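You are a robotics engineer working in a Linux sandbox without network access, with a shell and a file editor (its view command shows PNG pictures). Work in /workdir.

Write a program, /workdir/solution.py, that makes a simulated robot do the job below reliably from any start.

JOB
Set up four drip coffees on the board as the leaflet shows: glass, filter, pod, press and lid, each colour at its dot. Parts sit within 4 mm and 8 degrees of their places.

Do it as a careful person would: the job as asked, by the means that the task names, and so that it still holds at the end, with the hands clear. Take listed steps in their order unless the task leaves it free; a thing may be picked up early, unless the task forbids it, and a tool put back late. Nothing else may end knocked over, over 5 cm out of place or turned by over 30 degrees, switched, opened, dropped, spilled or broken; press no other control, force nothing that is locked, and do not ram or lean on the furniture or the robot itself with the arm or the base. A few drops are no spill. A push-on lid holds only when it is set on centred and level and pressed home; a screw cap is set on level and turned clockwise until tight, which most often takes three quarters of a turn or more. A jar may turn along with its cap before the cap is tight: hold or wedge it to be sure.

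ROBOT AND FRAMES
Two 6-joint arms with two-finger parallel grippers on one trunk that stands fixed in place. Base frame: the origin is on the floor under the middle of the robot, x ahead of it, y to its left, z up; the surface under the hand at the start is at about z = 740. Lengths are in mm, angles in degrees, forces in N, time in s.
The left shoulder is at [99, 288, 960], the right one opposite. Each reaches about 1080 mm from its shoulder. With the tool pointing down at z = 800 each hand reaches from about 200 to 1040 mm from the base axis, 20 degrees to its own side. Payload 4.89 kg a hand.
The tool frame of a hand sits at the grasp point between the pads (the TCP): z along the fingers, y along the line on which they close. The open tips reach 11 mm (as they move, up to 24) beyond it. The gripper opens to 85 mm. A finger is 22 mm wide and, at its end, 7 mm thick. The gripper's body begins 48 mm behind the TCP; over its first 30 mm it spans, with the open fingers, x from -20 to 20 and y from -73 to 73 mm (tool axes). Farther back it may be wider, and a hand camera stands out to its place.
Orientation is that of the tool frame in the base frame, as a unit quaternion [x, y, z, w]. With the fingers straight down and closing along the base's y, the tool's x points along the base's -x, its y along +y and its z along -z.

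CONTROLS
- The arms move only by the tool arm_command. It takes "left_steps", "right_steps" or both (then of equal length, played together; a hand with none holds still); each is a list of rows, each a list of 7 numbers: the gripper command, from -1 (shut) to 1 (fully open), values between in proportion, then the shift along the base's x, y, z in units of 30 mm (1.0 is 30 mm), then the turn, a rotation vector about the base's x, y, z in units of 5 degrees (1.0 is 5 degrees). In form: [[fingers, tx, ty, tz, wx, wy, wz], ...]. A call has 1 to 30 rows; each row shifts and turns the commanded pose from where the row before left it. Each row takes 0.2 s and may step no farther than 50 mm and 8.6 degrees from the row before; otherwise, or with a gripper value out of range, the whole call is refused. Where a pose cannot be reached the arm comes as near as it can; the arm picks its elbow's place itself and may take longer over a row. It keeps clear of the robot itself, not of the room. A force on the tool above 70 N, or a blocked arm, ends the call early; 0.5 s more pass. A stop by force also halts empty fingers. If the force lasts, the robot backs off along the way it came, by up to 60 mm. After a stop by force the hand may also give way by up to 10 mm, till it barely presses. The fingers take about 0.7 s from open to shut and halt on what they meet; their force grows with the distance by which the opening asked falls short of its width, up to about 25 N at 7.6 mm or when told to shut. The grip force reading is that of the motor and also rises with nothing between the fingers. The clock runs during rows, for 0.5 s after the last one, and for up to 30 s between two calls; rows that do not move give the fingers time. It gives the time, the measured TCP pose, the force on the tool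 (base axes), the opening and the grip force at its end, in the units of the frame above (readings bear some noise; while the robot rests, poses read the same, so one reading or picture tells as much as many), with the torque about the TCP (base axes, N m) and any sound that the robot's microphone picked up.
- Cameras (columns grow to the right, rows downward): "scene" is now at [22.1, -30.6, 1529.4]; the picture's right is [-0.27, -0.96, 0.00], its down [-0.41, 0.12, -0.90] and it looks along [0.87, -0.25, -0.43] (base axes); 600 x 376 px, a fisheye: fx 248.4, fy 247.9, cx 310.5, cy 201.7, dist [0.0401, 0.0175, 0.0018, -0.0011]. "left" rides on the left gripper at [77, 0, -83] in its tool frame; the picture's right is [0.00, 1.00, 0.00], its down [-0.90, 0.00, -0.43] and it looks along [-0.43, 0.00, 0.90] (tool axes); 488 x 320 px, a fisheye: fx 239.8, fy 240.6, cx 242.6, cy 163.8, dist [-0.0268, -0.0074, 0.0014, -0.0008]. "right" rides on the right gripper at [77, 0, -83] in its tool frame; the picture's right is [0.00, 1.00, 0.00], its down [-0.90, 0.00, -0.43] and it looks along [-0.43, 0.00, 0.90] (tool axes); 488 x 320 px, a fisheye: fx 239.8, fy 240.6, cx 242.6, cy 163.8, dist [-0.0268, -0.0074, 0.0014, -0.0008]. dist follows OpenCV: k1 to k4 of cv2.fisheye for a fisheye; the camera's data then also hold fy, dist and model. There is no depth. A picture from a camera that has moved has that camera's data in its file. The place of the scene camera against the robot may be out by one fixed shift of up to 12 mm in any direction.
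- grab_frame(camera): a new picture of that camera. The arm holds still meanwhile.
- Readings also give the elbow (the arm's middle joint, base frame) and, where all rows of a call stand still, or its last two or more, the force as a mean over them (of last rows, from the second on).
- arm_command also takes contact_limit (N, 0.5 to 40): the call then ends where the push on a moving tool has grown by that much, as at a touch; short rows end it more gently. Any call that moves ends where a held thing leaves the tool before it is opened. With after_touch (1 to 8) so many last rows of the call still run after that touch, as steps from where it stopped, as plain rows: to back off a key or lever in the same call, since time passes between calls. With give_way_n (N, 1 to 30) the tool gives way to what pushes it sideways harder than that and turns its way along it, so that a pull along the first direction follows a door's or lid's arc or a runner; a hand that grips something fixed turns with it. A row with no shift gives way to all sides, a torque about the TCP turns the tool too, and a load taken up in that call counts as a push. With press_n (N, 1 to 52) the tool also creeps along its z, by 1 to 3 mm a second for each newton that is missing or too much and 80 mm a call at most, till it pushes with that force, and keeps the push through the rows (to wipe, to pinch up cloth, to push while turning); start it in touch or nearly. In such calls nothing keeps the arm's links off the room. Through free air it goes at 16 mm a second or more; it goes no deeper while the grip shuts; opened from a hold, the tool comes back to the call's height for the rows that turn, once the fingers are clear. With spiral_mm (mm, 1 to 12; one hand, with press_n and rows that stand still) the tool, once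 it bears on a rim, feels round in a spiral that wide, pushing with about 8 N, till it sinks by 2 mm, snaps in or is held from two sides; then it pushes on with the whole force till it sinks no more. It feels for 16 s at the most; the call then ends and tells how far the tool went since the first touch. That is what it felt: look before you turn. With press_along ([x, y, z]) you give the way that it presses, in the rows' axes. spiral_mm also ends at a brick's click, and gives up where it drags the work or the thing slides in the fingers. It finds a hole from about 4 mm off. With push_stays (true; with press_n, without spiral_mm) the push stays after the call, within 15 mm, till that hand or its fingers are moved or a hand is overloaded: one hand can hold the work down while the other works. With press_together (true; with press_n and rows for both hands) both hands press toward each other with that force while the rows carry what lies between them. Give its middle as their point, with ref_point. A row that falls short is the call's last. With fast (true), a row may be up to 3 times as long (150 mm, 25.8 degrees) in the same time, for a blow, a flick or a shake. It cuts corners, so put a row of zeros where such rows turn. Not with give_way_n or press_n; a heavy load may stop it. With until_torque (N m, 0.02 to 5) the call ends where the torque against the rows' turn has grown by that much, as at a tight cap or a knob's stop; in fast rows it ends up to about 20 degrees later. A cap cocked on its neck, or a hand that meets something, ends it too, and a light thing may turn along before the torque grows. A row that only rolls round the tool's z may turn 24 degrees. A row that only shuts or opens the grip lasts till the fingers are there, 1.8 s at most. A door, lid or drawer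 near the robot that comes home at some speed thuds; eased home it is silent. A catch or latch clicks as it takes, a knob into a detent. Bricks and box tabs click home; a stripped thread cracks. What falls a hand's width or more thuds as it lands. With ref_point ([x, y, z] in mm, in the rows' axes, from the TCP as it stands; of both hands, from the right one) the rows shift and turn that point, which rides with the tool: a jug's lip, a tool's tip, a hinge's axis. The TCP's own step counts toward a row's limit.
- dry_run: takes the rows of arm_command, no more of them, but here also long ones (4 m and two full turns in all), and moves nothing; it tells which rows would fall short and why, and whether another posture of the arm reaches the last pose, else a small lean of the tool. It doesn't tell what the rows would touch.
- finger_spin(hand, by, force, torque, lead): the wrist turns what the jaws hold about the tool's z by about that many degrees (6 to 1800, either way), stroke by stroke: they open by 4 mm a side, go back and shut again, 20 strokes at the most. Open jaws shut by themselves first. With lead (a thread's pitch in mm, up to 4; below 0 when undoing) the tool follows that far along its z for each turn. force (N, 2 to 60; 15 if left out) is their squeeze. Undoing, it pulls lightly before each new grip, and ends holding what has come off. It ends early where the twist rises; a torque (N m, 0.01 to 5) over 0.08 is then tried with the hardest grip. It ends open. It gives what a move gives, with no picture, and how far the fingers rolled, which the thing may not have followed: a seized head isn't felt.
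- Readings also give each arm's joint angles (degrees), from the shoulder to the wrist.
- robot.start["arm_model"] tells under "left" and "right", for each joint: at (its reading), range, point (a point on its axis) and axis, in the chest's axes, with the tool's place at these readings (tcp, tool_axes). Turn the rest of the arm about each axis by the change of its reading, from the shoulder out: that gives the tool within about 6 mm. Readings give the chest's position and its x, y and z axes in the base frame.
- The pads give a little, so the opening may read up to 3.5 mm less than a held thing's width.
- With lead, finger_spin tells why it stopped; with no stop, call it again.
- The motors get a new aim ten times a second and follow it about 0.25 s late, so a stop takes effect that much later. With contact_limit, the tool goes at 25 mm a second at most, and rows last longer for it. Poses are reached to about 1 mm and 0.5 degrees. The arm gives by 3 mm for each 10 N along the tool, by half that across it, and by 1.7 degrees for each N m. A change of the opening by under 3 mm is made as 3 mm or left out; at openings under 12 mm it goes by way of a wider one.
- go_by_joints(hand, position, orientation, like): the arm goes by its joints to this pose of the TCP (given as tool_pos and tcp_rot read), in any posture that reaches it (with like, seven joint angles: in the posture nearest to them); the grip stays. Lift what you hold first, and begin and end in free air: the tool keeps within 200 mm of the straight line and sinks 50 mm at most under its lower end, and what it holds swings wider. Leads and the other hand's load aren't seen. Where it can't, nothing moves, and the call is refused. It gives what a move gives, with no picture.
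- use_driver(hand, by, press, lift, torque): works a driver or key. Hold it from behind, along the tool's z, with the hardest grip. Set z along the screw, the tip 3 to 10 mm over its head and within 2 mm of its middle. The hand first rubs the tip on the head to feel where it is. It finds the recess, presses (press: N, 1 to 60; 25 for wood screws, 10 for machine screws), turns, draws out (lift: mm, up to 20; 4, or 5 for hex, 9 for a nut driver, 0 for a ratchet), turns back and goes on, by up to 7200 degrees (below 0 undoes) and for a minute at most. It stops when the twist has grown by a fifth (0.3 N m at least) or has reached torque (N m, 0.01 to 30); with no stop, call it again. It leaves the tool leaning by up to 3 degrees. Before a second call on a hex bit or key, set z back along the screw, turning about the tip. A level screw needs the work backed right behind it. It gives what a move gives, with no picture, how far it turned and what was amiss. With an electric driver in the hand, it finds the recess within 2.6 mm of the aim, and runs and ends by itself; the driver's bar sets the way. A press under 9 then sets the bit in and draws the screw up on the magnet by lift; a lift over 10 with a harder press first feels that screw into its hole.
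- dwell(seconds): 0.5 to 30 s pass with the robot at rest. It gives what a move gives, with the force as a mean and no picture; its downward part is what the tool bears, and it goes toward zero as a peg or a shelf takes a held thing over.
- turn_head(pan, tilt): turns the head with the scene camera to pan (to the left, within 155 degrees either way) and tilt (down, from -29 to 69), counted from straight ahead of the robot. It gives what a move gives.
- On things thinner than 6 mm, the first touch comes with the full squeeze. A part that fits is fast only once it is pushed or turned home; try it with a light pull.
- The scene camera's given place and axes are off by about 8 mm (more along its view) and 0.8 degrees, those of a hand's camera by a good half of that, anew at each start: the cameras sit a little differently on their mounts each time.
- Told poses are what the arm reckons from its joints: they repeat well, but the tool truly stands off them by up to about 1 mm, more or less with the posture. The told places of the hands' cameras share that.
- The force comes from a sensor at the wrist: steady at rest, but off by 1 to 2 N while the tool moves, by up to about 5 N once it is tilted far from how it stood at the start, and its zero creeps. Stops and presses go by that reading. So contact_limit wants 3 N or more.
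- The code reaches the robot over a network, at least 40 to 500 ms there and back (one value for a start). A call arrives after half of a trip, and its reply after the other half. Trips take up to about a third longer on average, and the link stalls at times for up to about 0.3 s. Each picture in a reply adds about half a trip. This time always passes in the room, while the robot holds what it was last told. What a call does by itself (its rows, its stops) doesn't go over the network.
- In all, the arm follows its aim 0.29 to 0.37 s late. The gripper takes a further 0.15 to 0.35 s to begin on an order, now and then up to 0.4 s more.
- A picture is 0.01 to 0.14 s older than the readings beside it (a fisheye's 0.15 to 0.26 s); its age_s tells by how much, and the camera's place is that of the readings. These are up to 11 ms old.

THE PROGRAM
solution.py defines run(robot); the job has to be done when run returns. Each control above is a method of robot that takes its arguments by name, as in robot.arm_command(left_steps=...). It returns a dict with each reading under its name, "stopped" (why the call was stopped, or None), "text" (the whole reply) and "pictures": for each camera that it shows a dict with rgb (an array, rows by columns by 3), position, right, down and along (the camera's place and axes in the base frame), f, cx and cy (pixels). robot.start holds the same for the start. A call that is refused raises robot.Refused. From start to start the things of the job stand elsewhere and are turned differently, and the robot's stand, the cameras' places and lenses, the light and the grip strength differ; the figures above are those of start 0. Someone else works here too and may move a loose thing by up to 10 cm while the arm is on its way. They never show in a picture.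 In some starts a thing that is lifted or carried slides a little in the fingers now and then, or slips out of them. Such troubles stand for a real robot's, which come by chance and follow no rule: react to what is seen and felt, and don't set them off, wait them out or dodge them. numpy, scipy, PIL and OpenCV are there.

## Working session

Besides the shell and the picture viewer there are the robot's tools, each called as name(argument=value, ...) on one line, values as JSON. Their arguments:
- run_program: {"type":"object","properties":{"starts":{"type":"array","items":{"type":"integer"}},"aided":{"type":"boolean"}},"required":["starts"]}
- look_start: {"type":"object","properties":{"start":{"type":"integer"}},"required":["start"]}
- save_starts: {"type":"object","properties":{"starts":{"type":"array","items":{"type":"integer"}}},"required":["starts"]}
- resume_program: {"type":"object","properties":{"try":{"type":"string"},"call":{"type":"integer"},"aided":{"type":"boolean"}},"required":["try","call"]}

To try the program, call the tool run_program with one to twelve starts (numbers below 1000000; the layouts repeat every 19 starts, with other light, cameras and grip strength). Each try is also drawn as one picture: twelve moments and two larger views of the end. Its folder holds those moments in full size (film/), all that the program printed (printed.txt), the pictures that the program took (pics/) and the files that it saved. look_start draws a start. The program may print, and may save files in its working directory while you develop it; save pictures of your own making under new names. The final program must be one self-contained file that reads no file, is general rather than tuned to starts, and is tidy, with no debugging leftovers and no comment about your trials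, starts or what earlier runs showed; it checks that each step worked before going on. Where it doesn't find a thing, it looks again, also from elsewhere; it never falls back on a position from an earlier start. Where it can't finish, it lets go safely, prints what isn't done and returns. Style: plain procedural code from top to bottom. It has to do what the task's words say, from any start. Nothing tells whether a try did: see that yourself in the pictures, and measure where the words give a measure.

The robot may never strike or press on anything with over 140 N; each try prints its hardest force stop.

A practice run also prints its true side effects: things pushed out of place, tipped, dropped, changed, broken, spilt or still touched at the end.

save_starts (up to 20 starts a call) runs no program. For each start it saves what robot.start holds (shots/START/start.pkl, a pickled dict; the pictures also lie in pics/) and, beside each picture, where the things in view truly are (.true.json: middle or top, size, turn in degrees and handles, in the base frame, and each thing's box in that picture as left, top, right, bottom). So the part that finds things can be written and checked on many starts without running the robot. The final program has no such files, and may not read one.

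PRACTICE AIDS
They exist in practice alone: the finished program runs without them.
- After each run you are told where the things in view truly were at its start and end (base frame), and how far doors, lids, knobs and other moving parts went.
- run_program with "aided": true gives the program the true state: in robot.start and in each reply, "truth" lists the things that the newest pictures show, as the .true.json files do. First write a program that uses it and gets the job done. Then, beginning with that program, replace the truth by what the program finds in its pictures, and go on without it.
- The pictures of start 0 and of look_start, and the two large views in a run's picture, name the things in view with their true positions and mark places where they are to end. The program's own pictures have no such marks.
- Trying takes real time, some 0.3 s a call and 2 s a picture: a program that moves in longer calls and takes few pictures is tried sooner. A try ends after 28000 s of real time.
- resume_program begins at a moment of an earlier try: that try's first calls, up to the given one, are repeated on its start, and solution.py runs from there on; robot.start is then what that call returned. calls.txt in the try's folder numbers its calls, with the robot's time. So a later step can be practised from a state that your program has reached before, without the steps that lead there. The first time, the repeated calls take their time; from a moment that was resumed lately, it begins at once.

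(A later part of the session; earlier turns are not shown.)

```bash
cd /workdir && cat src/e_parts.py
```

```text
# ---------------------------------------------------------------- finding the parts

LEAST_VOTES = {"glass": 0.25, "filter": 0.5, "pod": 0.5, "press": 0.3, "lid": 0.5}


def bearings(radius, which, distance, spacing):
    """Angles (radians) of a circle's points, counted from the direction of the camera."""
    if which == "sides":
        angle = np.arccos(np.minimum(radius / distance, 1.0))
        return [angle, -angle]
    count = 2 * max(int(np.pi * radius / spacing), 4)
    angles = (np.arange(count) + 0.5) * 2 * np.pi / count - np.pi
    return [a for a in angles if which == "all" or (which == "near") == (abs(a) < np.pi / 2)]


def in_sight(kind, radius, height, angle, distance, eye_height):
    """Whether the part's own core leaves this point of its outline in sight."""
    _, core, _, top = BODIES[kind][-1]
    if radius <= core + 1.0:
        return np.ones(np.broadcast(angle, distance).shape, bool)
    x, y = radius * np.cos(angle), radius * np.sin(angle)
    dx, dy = distance - x, -y
    share = np.clip(-(x * dx + y * dy) / (dx * dx + dy * dy + 1e-6), 0.0, (top - height) / max(eye_height - height, 1.0))
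    return np.hypot(x + share * dx, y + share * dy) > core + 1.5


def edge_field(view, grid, z, look_for):
    """The sought edges on the plane z, as terms (constant, cosine, sine) of their direction, and where it is clear."""
    def slope(image, dx, dy):
        return cv2.Sobel(image, -1, dy, dx, ksize=3, scale=0.125 * (dx + dy))

    pixels = plane_pixels(view, grid, z)
    image = cv2.GaussianBlur(sample(view["log"], pixels), (0, 0), 0.8)
    if look_for == "step":
        gx, gy, add = slope(image, 1, 0), slope(image, 0, 1), np.ones(3, np.float32)
        xx, yy, xy = (gx * gx) @ add, (gy * gy) @ add, (gx * gy) @ add
        terms = np.dstack([0 * xx, xx - yy, 2 * xy]) / (xx + yy + 2e-4)[..., None]
    else:
        grey = image @ np.float32(LINE_COLOURS["light line"])
        gx, gy = slope(grey, 1, 0), slope(grey, 0, 1)
        if look_for == "fall":
            terms = np.dstack([0 * gx, -gx, -gy]) / np.sqrt(gx * gx + gy * gy + 1e-4)[..., None]
        else:
            xx, yy, xy = slope(grey, 2, 0), slope(grey, 0, 2), slope(grey, 1, 1)
            size = np.sqrt(xx * xx + yy * yy + 2 * xy * xy + 0.5 * (gx * gx + gy * gy) + 1e-4)
            terms = -np.dstack([(xx + yy) / 2, (xx - yy) / 2, xy]) / size[..., None]
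    return np.dstack([terms, np.ones_like(terms[..., 0])]) * is_clear(view, pixels)[..., None]


def clutter_vote(view, grid, z):
    """For each grid point: how much more detail shows close to it than around it, and the share in sight."""
    grey = cv2.GaussianBlur(view["log"].mean(2), (0, 0), 0.7)
    detail = cv2.GaussianBlur((grey - cv2.GaussianBlur(grey, (0, 0), 2.0)) ** 2, (0, 0), 1.5)
    pixels = plane_pixels(view, grid, z)
    clear = np.float32(is_clear(view, pixels))
    busy = clear * sample(detail / (detail + 2e-4), pixels)
    distance = np.hypot(*np.mgrid[-24:25, -24:25]) * (grid[1, 0, 0] - grid[0, 0, 0])
    inner, outer = (np.float32(zone / zone.sum()) for zone in (distance < 22.0, abs(distance - 40.0) < 6.0))
    seen = cv2.filter2D(clear, -1, inner)
    around = cv2.filter2D(busy, -1, outer) / (cv2.filter2D(clear, -1, outer) + 0.01)
    return cv2.filter2D(busy, -1, inner) - seen * around, seen


def outline_votes(view, grid, foot):
    """For each kind and grid point: the summed fit of the edges to its outline, and the share in sight."""
    cell, votes = grid[1, 0, 0] - grid[0, 0, 0], {"clutter": clutter_vote(view, grid, foot + 3.0)}
    towards = view["origin"][:2].astype(np.float32) - grid
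    distance = np.hypot(towards[..., 0], towards[..., 1]) + np.float32(1e-3)
    heading = np.arctan2(towards[..., 1], towards[..., 0])
    rows, columns = np.indices(distance.shape, np.float32)
    for kind in STEPS:
        fit, seen, count = np.zeros_like(distance), np.zeros_like(distance), 0
        for radius, height, which, look_for in (curve for curve in OUTLINES[kind] if curve[3] != "holes"):
            field, span = edge_field(view, grid, foot + height, look_for), np.float32(radius / cell)
            for angle in np.float32(bearings(radius, which, distance, 9.0)):
                c, s = np.cos(heading + angle), np.sin(heading + angle)
                terms = cv2.remap(field, columns + span * s, rows + span * c, cv2.INTER_LINEAR)
                if look_for != "fall":
                    c, s = c * c - s * s, 2 * c * s
                sight = in_sight(kind, radius, height, angle, distance, float(view["origin"][2] - foot))
                fit += sight * (terms[..., 0] + terms[..., 1] * c + terms[..., 2] * s)
                seen += sight * terms[..., 3]
                count += 1
        votes[kind] = fit / count, seen / count
    return votes


def outline_scores(views, low, high, foot=TABLE_Z):
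    """How well a part of each kind would match the views at each point of a grid; near views count most."""
    cell, border = 2.0, 44.0
    grid = ground_grid(np.subtract(low, border), np.add(high, border), cell)
    sums = {kind: np.zeros((2,) + grid.shape[:2], np.float32) for kind in STEPS + ("clutter",)}
    for view in views:
        first = np.maximum((view["origin"][:2] - 420.0 - grid[0, 0]) / cell, 0).astype(int)
        last = np.maximum((view["origin"][:2] + 420.0 - grid[0, 0]) / cell, 0).astype(int)
        window = np.s_[first[0]:last[0], first[1]:last[1]]
        if min(grid[window].shape[:2]) < 30:
            continue
        slant = np.linalg.norm(grid[window] - view["origin"][:2], axis=2) / (view["origin"][2] - foot)
        for kind, vote in outline_votes(view, grid[window], foot).items():
            sums[kind][(slice(None),) + window] += np.array(vote) / (1 + slant ** 2)
    scores = {kind: fit / (seen + 0.15) for kind, (fit, seen) in sums.items()}
    scores["press"] = (scores["press"] + scores["clutter"]) / 2
    return grid, scores


def colours_at(views, points, most=3):
    """The colours of the points, from the nearest views in which they are clear."""
    colours = np.zeros((0, 3))
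    for view in sorted(views, key=lambda v: np.linalg.norm(v["origin"] - points[0])):
        if len(colours) < most * len(points):
            pixels = project(view, points)
            colours = np.concatenate([colours, sample(view["rgb"], pixels)[is_clear(view, pixels)]])
    return colours


def colour_at(views, points):
    """Median hue (degrees), saturation and brightness of the points in the views, or None if none is in sight."""
    colours = colours_at(views, points)
    return cv2.cvtColor(np.float32([[np.median(colours, 0)]]), cv2.COLOR_RGB2HSV)[0, 0] if len(colours) else None


def hue_gap(hue, name):
    return abs((hue - HUES[name] + 180) % 360 - 180)


def hue_name(hue):
    return min(HUES, key=lambda name: hue_gap(hue, name))


def part_colour(views, part):
    """The part's colour name ("plain" for kinds that have none), or None if its colours don't fit the kind."""
    def ring(radius, height):
        centre = part["foot"] + height * part["axis"]
        return colour_at(views, circles([centre[:2]], centre[2], radius, 16)[0])

    kind, stands = part["kind"], part["axis"][2] > 0.9
    radius, height = {"glass": (15, 45), "filter": (22, 45), "pod": (18, 18.5), "press": (16, 3), "lid": (20, 10)}[kind]
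    body = ring(radius, height) if stands else ring(6.0, SIDE_GRIPS[kind][0][0])
    if body is None:
        return None
    if kind in ("filter", "lid"):
        return hue_name(body[0]) if body[1] > 0.42 else None
    label = ring(9.0, height)
    labelled = label is not None and label[2] < 0.86 * body[2]
    if kind != "glass" and part["foot"][2] > TABLE_Z + SEATS["filter"]:  # tinted by the filter around it
        fits = labelled and body[1] < 0.75 if kind == "pod" else not labelled and body[1] < 0.45
    elif kind == "pod":
        fits = (labelled or not stands) and hue_name(body[0]) == "yellow" and 0.12 < body[1] < 0.58
    else:
        fits = body[1] < 0.33
    return "plain" if fits else None


def on_board(place, margin):
    offset = np.array(board_axes(world["board"])) @ (place - world["board"][:2]) - (BOARD_MIDDLE, 0.0)
    return (abs(offset) < np.add(BOARD_HALF, margin)).all()


def table_colour(views):
    """The table's colour in one camera's views, taken from around the board."""
    points = circles([world["board"][:2]], TABLE_Z, 240.0, 60)[0]
    return np.median(colours_at(views, points, len(views)), 0)


def table_share(views, place):
    """How much of the ground around a place looks like the table."""
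    shares = []
    for view in nearest_views(views, place, 4):
        ratios = np.log((colours_at([view], circles([place], TABLE_Z, 48.0, 24)[0]) + 20) / (arms[view["hand"]]["table"] + 20))
        shares += list((abs(ratios.mean(1)) < 0.25) & (abs(ratios[:, 0] - ratios[:, 2]) < 0.06))
    return np.mean(shares) if shares else 0.0


def nearest_views(views, place, count=3):
    """The views that have this place in sight from nearest by."""
    point = np.append(place[:2], TABLE_Z)[None]
    in_view = [view for view in views if is_clear(view, project(view, point))[0]] or views
    return sorted(in_view, key=lambda view: np.linalg.norm(view["origin"][:2] - place[:2]))[:count]


def best_match(views, kind, foot, axis, reach, cell):
    """The best match of such a part on a level grid around this foot, and the foot that gives it."""
    steps = np.arange(-reach, reach + cell / 2, cell)
    feet = foot + np.array([(x, y, 0.0) for x in steps for y in steps])
    scores = match(views, kind, feet, axis)
    return scores.max(), feet[scores.argmax()]


def standing_parts(views):
    """The parts that seem to stand on the table, the clearest first."""
    low, high = TABLE_AREA
    grid, scores = outline_scores(views, low, high)
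    candidates = []
    for kind, least in LEAST_VOTES.items():
        for votes, place in peaks(scores[kind], grid, 20.0, least)[:40]:
            if (place >= low).all() and (place <= high).all() and not on_board(place, 15.0):
                colour = part_colour(views, dict(kind=kind, foot=np.append(place, TABLE_Z), axis=UP))
                votes *= min(1.0, table_share(views, place) + 0.3) if kind in ("glass", "press") else 1.0
                if colour and votes > least:
                    score, foot = best_match(nearest_views(views, place), kind, np.append(place, TABLE_Z), UP, 3.0, 1.0)
                    if score > LEAST_MATCH[kind]:
                        candidates.append(dict(kind=kind, colour=colour, foot=foot, axis=UP, score=(score + votes) / 2))
    parts = []
    for part in sorted(candidates, key=lambda p: -p["score"]):
        if all(np.linalg.norm(part["foot"] - p["foot"]) > BODIES[part["kind"]][0][1] + BODIES[p["kind"]][0][1] - 10.0
               for p in parts):
            parts.append(part)
    return parts


def upright_curves(kind, distance, eye_height):
    """An upright part's outline for an eye at this distance from its axis and this height over its foot.

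    Each curve is (look_for, rows of radius, height and angle, whether it runs along the axis).
    """
    for radius, height, which, look_for in OUTLINES[kind]:
        if which != "sides" or distance > 1.3 * radius:
            rises = (-4.0, -2.0, 0.0, 2.0, 4.0) if which == "sides" else (0.0,)
            spots = np.array([(radius, height + rise, angle) for angle in bearings(radius, which, distance, 2.0)
                              for rise in rises])
            yield look_for, spots[in_sight(kind, radius, height, spots[:, 2], distance, eye_height)], False


def fallen_curves(kind, distance, eye_height):
    """The same for a part that lies any way: the rims and the sides of its cones, as far as it doesn't hide them."""
    rims, sides = [], []
    for low, high, bottom, top in BODIES[kind]:
        for radius, height in ((low, bottom), (high, top)):
            rims += [(radius, height, angle) for angle in bearings(radius, "all", distance, 3.0)]
        slope = (high - low) / (top - bottom)
        touch = np.arccos(np.clip((low + slope * (eye_height - bottom)) / distance, -1.0, 1.0))
        sides += [(low + slope * rise, bottom + rise, angle) for rise in np.arange(2.0, top - bottom - 1.0, 2.0)
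                  for angle in (touch, -touch) if touch > 0.3]
    for spots, lengthwise in ((rims, False), (sides, True)):
        spots = np.reshape(spots, (-1, 3))
        points = np.column_stack([spots[:, 0] * np.cos(spots[:, 2]), spots[:, 0] * np.sin(spots[:, 2]), spots[:, 1]])
        ways = (distance, 0.0, eye_height) - points
        rays = points + np.arange(0.8, 80.0, 0.8)[:, None, None] * ways / np.linalg.norm(ways, axis=1)[:, None]
        radii, heights = np.hypot(rays[..., 0], rays[..., 1]), rays[..., 2]
        hidden = [(heights > bottom) & (heights < top) & (radii < np.interp(heights, (bottom, top), (low, high)) - 0.3)
                  for low, high, bottom, top in BODIES[kind]]
        yield "step", spots[~np.any(hidden, (0, 1))], lengthwise


def outline_template(view, kind, foot, axis):
    """The part's outline as this view sees it: a list of (offsets from the foot, tangents, look_for)."""
    eye = view["origin"] - foot
    towards = eye - (eye @ axis) * axis
    distance = np.linalg.norm(towards) + 1e-6
    template = []
    for look_for, spots, lengthwise in (upright_curves if axis[2] > 0.9 else fallen_curves)(kind, distance, eye @ axis):
        if len(spots):
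            out = np.outer(np.cos(spots[:, 2]), towards) + np.outer(np.sin(spots[:, 2]), np.cross(axis, towards))
            out /= distance
            tangents = np.tile(axis, (len(out), 1)) if lengthwise else np.cross(axis, out)
            template.append((spots[:, :1] * out + np.outer(spots[:, 1], axis), tangents, look_for))
    return template


def match(views, kind, feet, axis):
    """How well the views show such a part at each of these nearby feet: about 0 if not at all, 1 at best."""
    middle, fit, seen = feet.mean(0), 0.0, 0.0
    for view in views:
        edges = [(offsets + side * np.cross(tangents, axis), tangents)
                 for offsets, tangents, look_for in outline_template(view, kind, middle, axis)
                 for side in {"light line": (-0.9, 0.9), "holes": ()}.get(look_for, (0.0,))]
        offsets, tangents = map(np.concatenate, zip(*edges))
        along = project(view, middle + offsets + 0.5 * tangents) - project(view, middle + offsets)
        angle = 2 * np.arctan2(along[:, 1], along[:, 0])
        pixels = project(view, feet[:, None] + offsets)
        clear, found = is_clear(view, pixels), sample(view["edges"], pixels)
        fit += (clear * (found[..., 0] * np.cos(angle) + found[..., 1] * np.sin(angle))).sum(1)
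        seen += clear.sum(1)
    return fit / np.maximum(seen, 30.0 * len(views))


def fit_part(views, kind, foot, axis, spread, reaches, frame=np.eye(3)):
    """Fit a part's foot and axis to the views; gives them and how well it then matches.

    spread tells how far it may be off: shifts along and turns about the columns of frame (0 holds one fixed).
    """
    spread = np.array(spread, float)
    free = np.eye(6)[spread > 0] * spread
    pivot = (GRIPS[kind]["tips"] + GRIPS[kind]["inset"]) * axis
    templates = [(view, *curve) for view in views for curve in outline_template(view, kind, foot, axis)]

    def placed(v):
        change = v @ free
        turn = Rotation.from_rotvec(frame @ change[3:], degrees=True).as_matrix()
        return foot + frame @ change[:3] + pivot - turn @ pivot, turn

    def curves(v):
        at, turn = placed(v)
        return [(view, at + offsets @ turn.T, tangents @ turn.T, edge) for view, offsets, tangents, edge in templates]

    at, turn = placed(fit_curves(curves, np.zeros(len(free)), lambda v: 2.0 * v, reaches)[0])
    return at, turn @ axis, match(views, kind, at[None], turn @ axis)[0]


def sight(view, part, reach):
    """Where a view shows the part's foot, within reach of where it should be; None if it isn't there."""
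    kind, axis = part["kind"], part["axis"]
    foot = best_match([view], kind, part["foot"], axis, reach, 1.0)[1]
    foot, _, score = fit_part([view], kind, foot, axis, (3, 3, 0, 0, 0, 0), (3, 3, 2))
    return foot if score > LEAST_MATCH[kind] else None


def part_circle(foot, axis, radius, height, count=20):
    """Points of a circle around a part's axis."""
    frame = Rotation.align_vectors([axis], [UP])[0].as_matrix()
    return foot + circles([(0.0, 0.0)], height, radius, count)[0] @ frame.T


def part_blocks(part):
    """Corners of convex blocks that enclose a part."""
    return [np.concatenate([part_circle(part["foot"], part["axis"], 1.02 * radius, height)
                            for radius, height in ((low, bottom), (high, top))])
            for low, high, bottom, top in BODIES[part["kind"]]]


# ---------------------------------------------------------------- finding parts that have fallen

def tilted(tilt, heading=0.0):
    """An axis that leans from upright towards a heading."""
    return about_z(heading) @ (np.sin(np.radians(tilt)), 0.0, np.cos(np.radians(tilt)))


def half_length(kind):
    return BODIES[kind][-1][3] / 2


def middle(part):
    return part["foot"] + half_length(part["kind"]) * part["axis"]


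def resting_foot(kind, place, axis, floor=TABLE_Z):
    """The foot of a part that rests on a floor with this axis and with its middle over this place."""
    rise = max(radius * np.hypot(*axis[:2]) - height * axis[2]
               for low, high, bottom, top in BODIES[kind] for radius, height in ((low, bottom), (high, top)))
    return np.append(place - half_length(kind) * axis[:2], floor + rise)


def known_parts():
    return world["loose"] + sum(world["stacks"], [])


def detail_map(views):
    """A grid over the table, and how much fine detail the views show on it apart from the known parts."""
    grid = ground_grid(*TABLE_AREA, 2.0)
    blocks = [block for part in known_parts() for block in part_blocks(part)]
    total, count = np.zeros((2,) + grid.shape[:2], np.float32)
    for view in views:
        image = cv2.GaussianBlur(view["log"], (0, 0), 1.0)
        detail = ((image - cv2.GaussianBlur(image, (0, 0), 2.5)) ** 2).sum(2)
        pixels = plane_pixels(view, grid, TABLE_Z + 20.0)
        slant = np.linalg.norm(grid - view["origin"][:2], axis=2) / (view["origin"][2] - TABLE_Z)
        weight = is_clear(without(view, blocks, 3), pixels) / (1 + slant ** 2) ** 2
        total += weight * sample(cv2.GaussianBlur(detail / (detail + 0.0016), (0, 0), 1.0), pixels)
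        count += weight
    return grid, total / (count + 0.02)


def changed_places(views):
    """Places at which the views show something new that is no known part, the most striking first."""
    grid, detail = detail_map(views)
    gain = np.maximum(detail - cv2.dilate(world["background"], np.ones((3, 3), np.uint8)), 0.0)
    return [place for _, place in peaks(cv2.GaussianBlur(gain, (0, 0), 9.0), grid, 36.0, 0.05)[:10]]


def ways_of_lying(views, kind, place, reach, floor):
    """Fits of a part of this kind near a place, in each of the ways that it can rest on this floor."""
    for tilt in (0.0, *RESTS[kind]):
        axes = [tilted(tilt, heading) for heading in range(0, 360, 10 if 0.0 < tilt < 180.0 else 360)]
        rough = [(*best_match(views, kind, resting_foot(kind, place, axis, floor), axis, reach, 3.0), axis)
                 for axis in axes]
        for _, foot, axis in sorted(rough, key=lambda fit: -fit[0])[:4]:
            foot, axis, score = fit_part(views, kind, foot, axis, (3, 3, 0, 0, 0, 5), (4, 3, 2))
            yield dict(kind=kind, foot=foot, axis=axis, score=score)


def identify(views, kinds, place, reach):
    """The part of one of these kinds that best explains what the views show near a place, or None."""
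    floors = {TABLE_Z + BOARD_TOP * on_board(place, margin) for margin in (-10.0, 10.0)}
    fits = [fit for kind in kinds for floor in floors for fit in ways_of_lying(views, kind, place, reach, floor)]
    fits = sorted((fit for fit in fits if part_colour(views, fit)), key=lambda fit: -fit["score"])
    for fit in fits[:3]:  # it may lean on something
        foot, axis, score = fit_part(views, fit["kind"], fit["foot"], fit["axis"], (4, 4, 4, 6, 6, 6), (9, 6, 4, 3, 2))
        if score > fit["score"] + 0.12 and foot[2] > resting_foot(fit["kind"], place, axis)[2] - 2.0:
            fits.append(dict(fit, foot=foot, axis=axis, score=score - 0.08))
    best = max(fits, key=lambda fit: fit["score"], default=None)
    colour = best and best["score"] > 0.33 and part_colour(views, best)
    return dict(best, colour=colour) if colour else None
```

```bash
cd /workdir && cat src/f_plan.py
```

```text
# ---------------------------------------------------------------- choosing hands and poses

def obstacles(but=()):
    """The rings and all parts but these, as upright cylinders (x, y, radius, top)."""
    things = [(*centre, RING_RADIUS + 2.0, TABLE_Z + RING_TOP) for centre in ring_centres(world["board"])]
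    for part in known_parts():
        if not any(part is other for other in but):
            foot, axis = part["foot"], part["axis"]
            for _, radius, bottom, top in BODIES[part["kind"]]:
                heights = [top] if abs(axis[2]) > 0.99 else np.linspace(bottom, top, 5)[1:-1]
                reach = radius * np.hypot(*axis[:2]) + (top - bottom) * (axis[2] < -0.99)
                things += [(x, y, radius, z + reach) for x, y, z in foot + np.outer(heights, axis)]
    return np.array(things)


def distances(points, things):
    """How far points are from the nearest of these cylinders, of the board and of the leaflet; below 0 inside."""
    def outside(a, b):
        return np.where((a > 0) & (b > 0), np.hypot(a, b), np.maximum(a, b))

    x, y, z = (points[..., i, None] for i in range(3))
    to_things = outside(np.hypot(x - things[:, 0], y - things[:, 1]) - things[:, 2], z - things[:, 3]).min(-1)
    height, lean = points[..., 2] - TABLE_Z, np.radians(LEAFLET_LEAN)
    behind, along = ((points[..., :2] - world["board"][:2]) @ way for way in board_axes(world["board"]))
    edges = outside(abs(behind - BOARD_MIDDLE) - BOARD_HALF[0], abs(along) - BOARD_HALF[1])
    behind, along = ((points[..., :2] - world["leaflet"][:2]) @ way for way in board_axes(world["leaflet"]))
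    faces = (abs(behind - LEAFLET_RIDGE) - LEAFLET_RIDGE) * np.cos(lean) + height * np.sin(lean)
    return np.min([to_things, outside(edges, height - BOARD_TOP), outside(faces, abs(along) - LEAFLET_HALF)], 0)


def arm_spheres(hand, opening, points, axes):
    """For tool poses: the centres and the radii of spheres around the pads (the first eight), the hand and the wrist."""
    face, tip = opening / 2, tip_reach(opening)
    finger = [(-6.5, face + 3.5, tip - 4, 5.5), (6.5, face + 3.5, tip - 4, 5.5), (0, face + 5, tip - 17, 12),
              (0, face + 7, tip - 34, 13), (0, face + 15, tip - 54, 18), (0, max(face + 9, 42), -66, 23)]
    body = [(0, 0, -85, 40), (0, 0, -130, 42), (0, 0, -185, 46), (0, 0, -WRIST_BEHIND, 60),
            (77, 0, -95, 26), (50, 0, -95, 24), (-45, 0, -90, 23)]
    spheres = np.array([(x, side * y, z, radius) for x, y, z, radius in finger for side in (-1, 1)] + body, float)
    centres = points[:, None] + spheres[:, :3] @ axes.transpose(0, 2, 1)
    return np.concatenate([centres, posture(hand, points, axes)[3]], 1), np.append(spheres[:, 3], [58.0] * 3)


def hold_costs(hand, opening, points, axes, things, least_room=3.0):
    """What it costs to have the hand at each of these poses; infinite where it can't be there."""
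    centres, radii = arm_spheres(hand, opening, points, axes)
    room = np.minimum((distances(centres, things) - radii).min(1), (centres[..., 2] - radii - TABLE_Z)[:, 8:].min(1))
    _, stretch, roll, _ = posture(hand, points, axes)
    raised = posture(hand, np.column_stack([points[:, :2], np.full(len(points), TABLE_Z + 250.0)]), axes)[1]
    cost = 0.05 * np.maximum(22.0 - room, 0) ** 2 + 0.003 * np.maximum(raised - 760.0, 0) ** 2 + 0.01 * abs(roll)
    for point, jaws in world["bumps"]:
        cost += 40.0 * (np.linalg.norm(points - point, axis=1) < 20.0) * (abs(axes[..., 1] @ jaws) > 0.94)
    fits = (room > least_room) & (np.maximum(stretch, raised - 25.0) < MOST_STRETCH) & (abs(roll) < MOST_ROLL)
    return np.where(fits, cost, np.inf)


def hold_point(kind, foot, axes):
    """Where the TCP is when a tool with these axes holds an upright part whose foot is here."""
    grip, down = GRIPS[kind], axes[..., 2]
    height = grip["tips"] - grip["inset"] * down[..., 2:] + 11.0 * abs(axes[..., 2:, 0])
    return foot + height * UP - (tip_reach(grip["width"]) - grip["inset"]) * down


def best_hold(hand, kind, foot, lean, opening, things):
    """The cost and the tool's axes of the best way to hold an upright part here at this lean."""
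    axes = tool_axes(np.arange(-180.0, 180.0, 7.5)[:, None], lean)
    costs = hold_costs(hand, opening, hold_point(kind, foot, axes), axes, things)
    return costs.min(), axes[costs.argmin()]


def best_carries(parts, slots):
    """For each of these upright parts of one kind and each slot: the cheapest way to carry it there."""
    kind = parts[0]["kind"]
    grip = GRIPS[kind]
    rings = ring_centres(world["board"])
    ends = [(part["foot"], grip["come"], obstacles([part])) for part in parts]
    ends += [(np.append(rings[slot], TABLE_Z + release_height(kind)), grip["leave"], obstacles(world["stacks"][slot]))
             for slot in slots]
    carries = [[{"cost": np.inf} for _ in slots] for _ in parts]
    for hand, lean in itertools.product(HANDS, range(-grip["lean"], grip["lean"] + 1, 6)):
        holds = [best_hold(hand, kind, foot, lean, opening, things) for foot, opening, things in ends]
        for i, j in itertools.product(range(len(parts)), range(len(slots))):
            (take_cost, take_axes), (put_cost, put_axes) = holds[i], holds[len(parts) + j]
            cost = (take_cost + put_cost + 10.0 * (lean / grip["lean"]) ** 2 + (lean < 0)
                    + 0.004 * np.linalg.norm(parts[i]["foot"][:2] - rings[slots[j]]))
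            if cost < carries[i][j]["cost"]:
                carries[i][j] = dict(cost=cost, hand=hand, part=parts[i], slot=slots[j], take=take_axes, put=put_axes)
    return carries


def release_height(kind):
    """The height of a part's foot when it is let go; the fingers don't fit into the filter, so a pod slides the rest."""
    return ENTRIES[kind] - GRIPS[kind]["tips"] if kind == "pod" else SEATS[kind]


def next_carry(kind, slots):
    """Pair the upright parts of a kind with the slots, and give the pair to do now: the hardest that can be done."""
    parts = [part for part in world["loose"] if part["kind"] == kind and part["axis"][2] > 0.9]
    if not parts:
        return None
    carries = best_carries(parts, slots)
    costs = np.array([[min(carry["cost"], 1e3) if part["colour"] in ("plain", world["colours"][slot]) else 1e4
                       for carry, slot in zip(row, slots)] for row, part in zip(carries, parts)])
    pairs = [(i, j) for i, j in zip(*linear_sum_assignment(costs)) if costs[i, j] < 1e3]
    if not pairs:
        return None
    i, j = max(pairs, key=lambda pair: costs[pair])
    return carries[i][j]


def free_places(part, count=10):
    """Places in the area where the parts stood at first that have the most room for this part."""
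    places = ground_grid(*TABLE_AREA, 20.0).reshape(-1, 2)
    places = places[world["area"].find_simplex(places) >= 0]
    rooms = distances(np.column_stack([places, np.full(len(places), TABLE_Z)]), obstacles([part]))
    chosen = []
    for place in places[np.argsort(-rooms)[:max((rooms > 70.0).sum(), 1)]]:
        if len(chosen) < count and all(np.linalg.norm(place - other) > 55.0 for other in chosen):
            chosen.append(place)
    return chosen


def side_load(part, tilt, lean, inset):
    """The part as the load of a hand at this lean that grips it while it is tilted along the hand's heading."""
    kind, axes, axis = part["kind"], tool_axes(0.0, lean), tilted(tilt)
    if tilt == 0.0:
        offset, width = hold_point(kind, 0.0, axes), GRIPS[kind]["width"]
    else:
        height, width = SIDE_GRIPS[kind][int(axes[:, 2] @ axis > 0.0)]
        offset = height * axis - (tip_reach(width) - inset) * axes[:, 2]
    return dict(part, foot=-offset @ axes, axis=axis @ axes, width=width)


def load_costs(hand, load, feet, axes, things, spare):
    """What it costs to be round the load with its foot at these places, the jaws wider than it by spare."""
    points, opening = feet - axes @ load["foot"], min(load["width"] + spare, 85.0)
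    lowest = points[:, 2] - abs(axes[:, 2]) @ (11.0, opening / 2 + 7.0, tip_reach(load["width"]))
    costs = hold_costs(hand, opening, points, axes, things, -2.0) + 60.0 * (1.0 + axes[:, 2, 2]) ** 2
    return np.where((lowest > TABLE_Z + 2.5) & (axes[:, 2, 2] < -0.55), costs + 40.0 * abs(axes[:, 2, 1]), np.inf)


def side_takes(part, things):
    """All ways to take a part across its axis, as (cost, hand, axes, spare, load, tilt plus lean)."""
    kind, axis = part["kind"], part["axis"]
    tilt, heading = np.degrees([np.arccos(np.clip(axis[2], -1.0, 1.0)), np.arctan2(axis[1], axis[0])])
    if abs(axis[2]) > 0.9:
        sides, rolls = [(180.0 * (axis[2] < 0), heading)], np.arange(-180.0, 180.0, 15.0)
    else:
        sides, rolls = [(tilt, heading), (-tilt, heading + 180.0)], np.arange(-24.0, 25.0, 8.0)
    rolls = Rotation.from_rotvec(np.outer(rolls, axis), degrees=True).as_matrix()
    for hand, (tilt, yaw), lean in itertools.product(HANDS, sides, range(-54, 55, 6)):
        if tilt != 0.0 or abs(lean) <= GRIPS[kind]["lean"]:
            axes, takes = rolls @ tool_axes(yaw, lean), []
            for inset, spare, extra in ((13.0, 20.0, 0.0), (6.0, 20.0, 4.0), (5.0, 9.0, 12.0)):
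                load = side_load(part, tilt, lean, inset)
                costs = load_costs(hand, load, part["foot"], axes, things, spare) + extra
                costs[abs(axes[:, 2, 1]) > 0.3 * spare / (inset + 9.0) + 0.03] = np.inf
                takes.append((costs.min(), hand, axes[costs.argmin()], spare, load, tilt + lean))
            yield min(takes, key=lambda take: take[0])


def best_turn(part):
    """The best way to take a part and set it down where there is room: upright if one grip can do that, else on its side."""
    kind, things = part["kind"], obstacles([part])
    places, yaws = map(np.array, zip(*itertools.product(free_places(part), np.arange(-180.0, 180.0, 15.0))))
    options, best = [], None
    for take, lean in itertools.product(side_takes(part, things), range(-54, 55, 6)):
        tilt = (take[5] - lean + 180.0) % 360.0 - 180.0
        if abs(tilt) <= SAFE_TILTS[kind]:
            options.append((take[0] + 8.0 * (tilt / SAFE_TILTS[kind]) ** 2, take, lean, tilt))
        elif abs(abs(tilt) - RESTS[kind][0]) <= 3.0 and part["axis"][2] < 0.9:
            options.append((take[0] + 50.0, take, lean, tilt))
    for cost, (_, hand, take_axes, spare, load, _), lean, tilt in sorted(options, key=lambda option: option[0]):
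        if cost >= (best["cost"] if best else np.inf):
            break
        axes = tool_axes(yaws[:, None], lean)
        feet = np.array([resting_foot(kind, place, axis) for place, axis in zip(places, axes @ load["axis"])])
        costs = cost + load_costs(hand, load, feet, axes, things, 14.0) + 0.02 * np.linalg.norm(feet - part["foot"], axis=1)
        if abs(tilt) > SAFE_TILTS[kind]:
            costs += np.min([load_costs(other, side_load(part, side * abs(tilt), -42.0 * side, 6.0), feet,
                                        tool_axes(yaws[:, None] + 180.0 * (side * tilt < 0), -42.0 * side), things, 20.0)
                             for other in HANDS for side in (-1, 1)], 0)
        if costs.min() < (best["cost"] if best else np.inf):
            best = dict(cost=costs.min(), hand=hand, part=part, take=take_axes, offset=-take_axes @ load["foot"],
                        width=load["width"], spare=spare, put=axes[costs.argmin()], place=places[costs.argmin()])
    return best


def next_turn(kind):
    """How to set a loose part of this kind upright in the open, or else how to get its nearest neighbours out of the way."""
    for part in (part for part in world["loose"] if part["kind"] == kind):
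        for near in sorted(world["loose"], key=lambda other: np.linalg.norm(middle(other) - middle(part)))[:4]:
            turn = best_turn(near) if np.linalg.norm(middle(near) - middle(part)) < 130.0 else None
            if turn:
                return turn
    return None


def viewpoints(point, slant):
    """The two best poses, as (hand, TCP, axes), from which to see a point from close by and from different sides."""
    things, yaws, options, chosen = obstacles(), np.arange(-180.0, 180.0, 15.0), [], []
    for hand, distance, lean in itertools.product(HANDS, (165.0, 200.0, 240.0, 290.0), (0.0, 15.0, 30.0)):
        axes = tool_axes(yaws[:, None], lean)
        points = point - axes @ (CAMERA_AT + distance * tilted(-slant))
        costs = hold_costs(hand, 85.0, points, axes, things, 15.0) + 0.1 * distance + 0.2 * lean
        options += [(cost, hand, at, frame) for cost, at, frame in zip(costs, points, axes) if cost < np.inf]
    while options and len(chosen) < 2:
        chosen.append(min(options, key=lambda option: option[0])[1:])
        options = [(cost + 15.0 * (hand != chosen[-1][0]), hand, at, frame) for cost, hand, at, frame in options
                   if frame[:, 1] @ chosen[-1][2][:, 1] < 0.3]
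    return chosen


def travel_height(hand, point, axes, load=None):
    """The height of the TCP at which the hand and its load pass over everything on the way to this pose."""
    points, frames = route(hand, point, axes, 20.0)
    centres, radii = arm_spheres(hand, arms[hand]["opening"], points, frames)
    if load:
        rims = np.concatenate(part_blocks(load))[::2]
        centres = np.concatenate([centres, points[:, None] + rims @ frames.transpose(0, 2, 1)], 1)
        radii = np.append(radii, np.zeros(len(rims)))
    centres, things = centres - points[:, None] * UP, obstacles()
    lowest = TABLE_Z + BODIES["glass"][0][3] + 22.0 - (centres[..., 2] - radii).min()
    heights = lowest + np.arange(0.0, 260.0, 8.0)
    rooms = np.array([(distances(centres + height * UP, things) - radii).min() for height in heights])
    return heights[(np.minimum(rooms, 20.0) - 0.03 * (heights - lowest)).argmax()]


def travel(robot, hand, point, axes, load=None):
    """Rise as far as needed, cross over and come down to this pose; tells whether the hand got there."""
    height = travel_height(hand, point, axes, load)
    start, start_axes = arms[hand]["aim"]
    if start[2] < height - 2.0:
        if not move(robot, {hand: (within_reach(hand, np.append(start[:2], height), start_axes), start_axes)}, 30.0):
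            return False
    if point[2] > height - 2.0:
        return move(robot, {hand: (point, axes)})
    over = within_reach(hand, np.append(point[:2], height), axes)
    return move(robot, {hand: (over, axes)}) and feel_to(robot, hand, point, axes)
```

```bash
cd /workdir && cat src/g_job.py
```

```text
# ---------------------------------------------------------------- looking over the table

def park(robot, hand):
    point = np.array([380.0, 520.0 * HANDS[hand], TABLE_Z + 300.0])
    return np.linalg.norm(arms[hand]["at"] - point) < 6.0 or travel(robot, hand, point, tool_axes(0.0))


def look_from(robot, x, y, lean):
    """A view by each hand, from places that mirror each other."""
    move(robot, {hand: camera_pose((x, y * side, TABLE_Z + 315.0), 0.0, lean) for hand, side in HANDS.items()})
    return [look(robot, hand) for hand in HANDS]


def find_board(robot):
    """Find the board and calibrate both cameras on it; gives the views taken, or None."""
    views, score = [], 0.0
    for x, y in ((500.0, 170.0), (660.0, 170.0), (580.0, 330.0), (720.0, 150.0), (400.0, 150.0)):
        views += look_from(robot, x, y, 0.0)
        score, board = max([spot_board(view) for view in views[-2:]] + ([(score, board)] if score else []),
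                           key=lambda spot: spot[0])
        if score > 0.72 and len(views) > 2:
            break
    if score < 0.55:
        return None
    world["board"], world["leaflet"], boards = board, board + (200.0, 0.0, 0.0), []
    ahead, along = board_axes(board)
    for hand, side in HANDS.items():
        park(robot, other(hand))
        for yaw in (-100.0 * side, 50.0 * side):
            target = np.append(board[:2] + 50.0 * side * along - 25.0 * ahead, TABLE_Z + 190.0)
            travel(robot, hand, *camera_pose(target - 100.0 * tool_axes(yaw) @ CAMERA_ALONG, yaw, 0.0))
            views.append(look(robot, hand))
        own = [view for view in views if view["hand"] == hand]
        fitted, arms[hand]["mount"], quality = fit_mount(own, board)
        if quality < 0.45:
            return None
        boards.append(fitted)
    world["board"] = np.mean(boards, 0)
    views = [prepared(view) for view in views]
    for hand in HANDS:
        arms[hand]["table"] = table_colour([view for view in views if view["hand"] == hand])
    hues = [colour_at(views, circles([dot], TABLE_Z + BOARD_TOP, 4.0, 12)[0])[0] for dot in dot_centres(world["board"])]
    world["colours"] = min(itertools.permutations(HUES), key=lambda names: sum(map(hue_gap, hues, names)))
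    return views


def wanted(part):
    """Whether the set still lacks a part of this kind and colour, and no known part is in its place."""
    alike = sum((p["kind"], p["colour"]) == (part["kind"], part["colour"]) for p in known_parts())
    apart = all(np.linalg.norm(middle(p) - middle(part)) > 25.0 for p in world["loose"])
    return apart and alike < (4 if part["colour"] == "plain" else 1)


def lacking():
    return [kind for kind in STEPS if sum(part["kind"] == kind for part in known_parts()) < 4]


def forget(part):
    world["loose"] = [other for other in world["loose"] if other is not part]


def look_over(robot, shift=0.0):
    """Views of the whole table."""
    far = min(780.0, world["board"][0] + 70.0)
    for hand in HANDS:
        arms[hand]["asked"] = 85.0
        park(robot, hand)
    places = ((500.0, 460.0, -5.0), (660.0, 460.0, 0.0), (far, 460.0, 12.0),
              (far, 170.0, 12.0), (660.0, 170.0, 0.0), (500.0, 170.0, -5.0))
    return [view for x, y, lean in places for view in look_from(robot, x - 0.5 * shift, y + shift, lean)]


def look_closely(robot, point, slant):
    """Views of a point from close by and from different sides."""
    views = []
    for hand, at, axes in viewpoints(point, slant):
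        arms[hand]["asked"] = 85.0
        park(robot, other(hand))
        travel(robot, hand, at, axes)
        views.append(look(robot, hand))
    return views


def examine(robot, part):
    """Go and see how a part really lies, and list it as loose if it is there; tells whether it is."""
    world["loose"].append(part)
    views = look_closely(robot, middle(part), 17.5)
    forget(part)
    seen = identify(views, [part["kind"]], middle(part)[:2], 18.0) if views else None
    if seen and seen["score"] > LEAST_MATCH[seen["kind"]] and wanted(seen):
        world["loose"].append(seen)
        return True
    return False


def find_lacking(robot, views, places):
    """Search these places, and those where parts seem to stand, for the parts that are lacking."""
    for place in places + [part["foot"][:2] for part in standing_parts(views) if wanted(part)][:6]:
        if lacking() and all(np.linalg.norm(middle(part)[:2] - place) > 20.0 for part in world["loose"]):
            blocks = [block for part in known_parts() for block in part_blocks(part)]
            part = identify([without(view, blocks) for view in nearest_views(views, place)], lacking(), place, 36.0)
            if part and wanted(part):
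                examine(robot, part)


def still_there(views, part):
    near = nearest_views(views, part["foot"])
    return best_match(near, part["kind"], part["foot"], part["axis"], 2.0, 1.0)[0] > LEAST_MATCH[part["kind"]]


def first_survey(robot, close_views):
    """Find the leaflet and the parts, and keep how the table looks without the parts."""
    views = look_over(robot)
    world["leaflet"] = find_leaflet(views, world["board"])
    for part in standing_parts(views + close_views):
        if wanted(part):
            world["loose"].append(part)
    world["background"] = detail_map(views)[1]
    world["area"] = Delaunay([part["foot"][:2] for part in world["loose"][:16]] + list(board_marks(world["board"])[:, :2]))
    if lacking():
        find_lacking(robot, views + look_over(robot, 110.0), [])


def survey(robot):
    """Look over the table again: keep the parts that are still in their places, and search for the others."""
    views = look_over(robot)
    world["loose"] = [part for part in world["loose"] if still_there(views, part)]
    for slot, stack in enumerate(world["stacks"]):
        outer = [part for part in stack if part["kind"] not in ("pod", "press")]
        if outer and not still_there(views, outer[-1]):
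            inspect(robot, slot)
    if lacking():
        find_lacking(robot, views, changed_places(views))
    if lacking():
        find_lacking(robot, look_over(robot, 110.0), changed_places(views))


def fit_seat(views, part):
    """Fit a part that should sit at its seat, but may sit higher and askew; gives its foot, its axis and the match."""
    kind, seat = part["kind"], part["foot"]
    fits = []
    for rise in np.linspace(0.0, ENTRIES[kind] - SEATS[kind], 4):
        foot = best_match(views, kind, seat + rise * UP, UP, 10.0, 2.0)[1]
        fits.append(fit_part(views, kind, foot, UP, (3, 3, 3, 4, 4, 0), (6, 4, 3, 2)))
    foot, axis, score = fit_part(views, kind, seat, UP, (3, 3, 0, 0, 0, 0), (4, 3, 2))
    askew = max(fits, key=lambda fit: fit[2])
    return askew if askew[2] > score + 0.1 else (foot, axis, score)


def inspect(robot, slot):
    """Look closely at a ring: what sits well stays on its stack, what sits askew counts as loose, the rest is gone."""
    stack = world["stacks"][slot]
    views = look_closely(robot, middle(stack[-1]), 5.0)
    while stack:
        part = stack.pop()
        foot, axis, score = fit_seat(views, part)
        seen = dict(part, foot=foot, axis=axis)
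        if score > LEAST_MATCH[part["kind"]] and part_colour(views, seen) == part["colour"]:
            if part["kind"] == "pod" or np.linalg.norm(foot - part["foot"]) < 4.0 and axis[2] > 0.993:
                stack.append(part)
            else:
                world["loose"].append(seen)
            return


# ---------------------------------------------------------------- taking and putting

def other(hand):
    return "left" if hand == "right" else "right"


def holding(robot, hand):
    """Whether anything stays between the fingers when they are shut."""
    set_fingers(robot, hand, 0.0)
    return arms[hand]["opening"] > 5.0


def take(robot, hand, part, axes, offset, width, come):
    """Check that the part is still there, and grip it with the TCP at this offset from its foot.

    Gives the load, which is the part with its foot and axis in the tool's frame, or None.
    """
    arm = arms[hand]
    arm["asked"] = come
    park(robot, other(hand))
    if not travel(robot, hand, within_reach(hand, part["foot"] + offset + 75.0 * UP, axes), axes):
        world["bumps"].append((part["foot"] + offset, axes[:, 1]))
        return None
    forget(part)
    foot = sight(look(robot, hand), part, 7.0)
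    if foot is None:
        return None
    move(robot, {hand: (within_reach(hand, foot + offset + 70.0 * UP, axes), axes)})
    for _ in range(3):
        if foot is None:
            break
        if not feel_to(robot, hand, foot + offset, axes):
            world["bumps"].append((foot + offset, axes[:, 1]))
            break
        part["foot"] = foot
        foot = sight(look(robot, hand), part, 6.0)
        if foot is not None and np.linalg.norm(foot - part["foot"]) < 2.5:
            if holding(robot, hand) and abs(arm["opening"] - width) < 4.0:
                foot, axis = np.array([foot - arm["at"], part["axis"]]) @ arm["axes"] * (1, 0, 1)
                return dict(part, foot=foot, axis=axis / np.linalg.norm(axis))
            set_fingers(robot, hand, come)
            break
    rise(robot, hand, 60.0)
    return None


def held(hand, load):
    """The load as a part in the base frame."""
    arm = arms[hand]
    return dict(load, foot=arm["at"] + arm["axes"] @ load["foot"], axis=arm["axes"] @ load["axis"])


def check_load(view, load):
    """See whether the part has slid up or down, or else shifted or swung in the fingers, and note how it lies now."""
    part, axes = held(view["hand"], load), view["axes"]
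    kind, foot, axis = part["kind"], part["foot"], part["axis"]
    frame = np.column_stack([np.cross(axes[:, 1], UP), axes[:, 1], UP])
    feet = foot - np.outer(np.arange(-10.0, 20.0), UP)
    slid, _, score = fit_part([view], kind, feet[match([view], kind, feet, axis).argmax()], axis,
                              (0, 1, 3, 0, 0, 0), (3, 3, 2), frame)
    shifted, swung, free_score = fit_part([view], kind, slid, axis, (3, 1, 3, 0, 4, 0), (6, 4, 3, 2), frame)
    if free_score > max(score + 0.08, LEAST_MATCH[kind]):
        foot, axis = shifted, swung
    elif score > LEAST_MATCH[kind]:
        foot = slid if abs(slid[2] - foot[2]) > 2.0 else np.append(slid[:2], foot[2])
    load["foot"], load["axis"] = (foot - view["tool"]) @ axes, axis @ axes


def find_target(view, load, slot):
    """Where the held part has to go, as this view shows it; None if that place isn't recognised."""
    stack = world["stacks"][slot]
    view = without(view, part_blocks(held(view["hand"], load)), 4)
    if len(stack) >= 2:
        foot = sight(view, stack[1], 4.0)
        return None if foot is None else foot[:2]
    filters = [p for p in sum(world["stacks"], []) if p["kind"] == "filter"]
    view = without(view, [block for p in filters for block in part_blocks(p)])
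    board, quality = fit_board([view], world["board"])
    return ring_centres(board)[slot] if quality > 0.42 else None


def lower(robot, hand, load, axes, place, start, end):
    """Bring the load's foot over a place, and down from one height towards another till it touches."""
    point = np.append(place, start) - axes @ load["foot"]
    if not travel(robot, hand, point, axes, load):
        return False
    point = point + np.append(place - held(hand, load)["foot"][:2], -2.0)
    move(robot, {hand: (point, axes)})
    feel_to(robot, hand, point - (start - end) * UP, axes, 4.0, 2.0)
    return True


def upright(axes, load):
    """The tool's axes nearest to these with which the load stands upright."""
    return Rotation.from_rotvec(np.cross(axes @ load["axis"], UP)).as_matrix() @ axes


def let_go(robot, hand, opening, lift=0.0):
    if lift:
        rise(robot, hand, lift)
    set_fingers(robot, hand, opening)
    rise(robot, hand, 70.0)
    set_fingers(robot, hand, 85.0)


def set_down(robot, hand, load, choices):
    """Set the held part down by the first of these choices (axes, place of its middle) that the hand gets to."""
    for axes, place in choices:
        foot = resting_foot(load["kind"], place, axes @ load["axis"])
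        if lower(robot, hand, load, axes, foot[:2], foot[2] + 20.0, foot[2] - 8.0):
            break
        world["bumps"].append((foot - axes @ load["foot"], axes[:, 1]))
        if not holding(robot, hand):
            return None
    else:
        point, axes = arms[hand]["aim"]
        feel_to(robot, hand, point + (foot[2] - held(hand, load)["foot"][2]) * UP, axes, 4.0)
    part = held(hand, load)
    let_go(robot, hand, min(arms[hand]["opening"] + 15.0, 85.0))
    return part


def put(robot, hand, load, axes, slot):
    """Carry the held part to its ring and set it in; gives it as it should now stand, or None."""
    kind = load["kind"]
    entry, rest = TABLE_Z + ENTRIES[kind], TABLE_Z + release_height(kind)
    for attempt in range(3):
        point = np.append(ring_centres(world["board"])[slot], entry) - axes @ load["foot"]
        back = (max(travel_height(hand, point, axes, load) - point[2], 45.0) + 10.0 * attempt) / axes[2, 2]
        if travel(robot, hand, point + back * axes[:, 2], axes, load):
            view = look(robot, hand)
            check_load(view, load)
            place = find_target(view, load, slot)
            if place is not None and lower(robot, hand, load, upright(axes, load), place, entry + 15.0, rest - 5.0):
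                placed = dict(load, foot=np.append(place, TABLE_Z + SEATS[kind]), axis=UP)
                if arms[hand]["opening"] < 5.0:
                    let_go(robot, hand, 0.0)
                    return placed
                if held(hand, load)["foot"][2] - rest < (3.5 if attempt < 2 else 10.0):
                    let_go(robot, hand, GRIPS[kind]["leave"], 1.5 if kind == "pod" else 0.0)
                    return placed
        if not holding(robot, hand):
            break
    return None


def carry_out(robot, carry):
    """Take a part, set it in at its ring and see that it sits there; tells whether it does."""
    hand, part, slot = carry["hand"], carry["part"], carry["slot"]
    kind, grip, stack = part["kind"], GRIPS[part["kind"]], world["stacks"][slot]
    load = take(robot, hand, part, carry["take"], hold_point(kind, 0.0, carry["take"]), grip["width"], grip["come"])
    if load is None:
        return False
    placed = put(robot, hand, load, carry["put"], slot)
    if placed is None:
        if holding(robot, hand):
            set_down(robot, hand, load, [(upright(carry["take"], load), part["foot"][:2])])
        return False
    stack.append(placed)
    view = look(robot, hand)
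    foot = sight(view, placed, 6.0)
    if foot is None or np.linalg.norm(foot - placed["foot"]) > 4.0 or part_colour([view], placed) != part["colour"]:
        inspect(robot, slot)
    return len(stack) > STEPS.index(kind)


def turn_over(robot, turn):
    """Take a part, set it down as planned and see how it then lies; tells whether it is found there."""
    hand, part, width = turn["hand"], turn["part"], turn["width"]
    load = take(robot, hand, part, turn["take"], turn["offset"], width, min(width + turn["spare"], 85.0))
    if load is None:
        return False
    part = set_down(robot, hand, load, [(turn["put"], turn["place"]), (turn["take"], middle(part)[:2])])
    return part is not None and examine(robot, part)


# ---------------------------------------------------------------- the job

def advance(robot, kind):
    """Set one part of this kind in its place, or else make one ready for that; tells whether it went as planned."""
    carry = next_carry(kind, [slot for slot, stack in enumerate(world["stacks"]) if len(stack) == STEPS.index(kind)])
    if carry:
        return carry_out(robot, carry)
    turn = next_turn(kind)
    return bool(turn) and turn_over(robot, turn)


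def steps_left():
    return STEPS[min(len(stack) for stack in world["stacks"]):]


def do_job(robot):
    views = find_board(robot)
    if views is None:
        print("The board was not found.")
        return
    first_survey(robot, views[-4:])
    setbacks = 0
    for _ in range(MOST_ROUNDS):
        if not steps_left() or setbacks == MOST_SETBACKS:
            break
        if not advance(robot, steps_left()[0]):
            setbacks += 1
            survey(robot)
    for hand in HANDS:
        park(robot, hand)


def run(robot):
    world.update(loose=[], stacks=[[], [], [], []], bumps=[])
    arms.update({hand: {"mount": np.zeros(6), "asked": 85.0} for hand in HANDS})
    note(robot.start)
    for arm in arms.values():
        arm["aim"] = arm["at"], arm["axes"]
    do_job(robot)
    if steps_left():
        print("Not done:", ", ".join(steps_left()))
```

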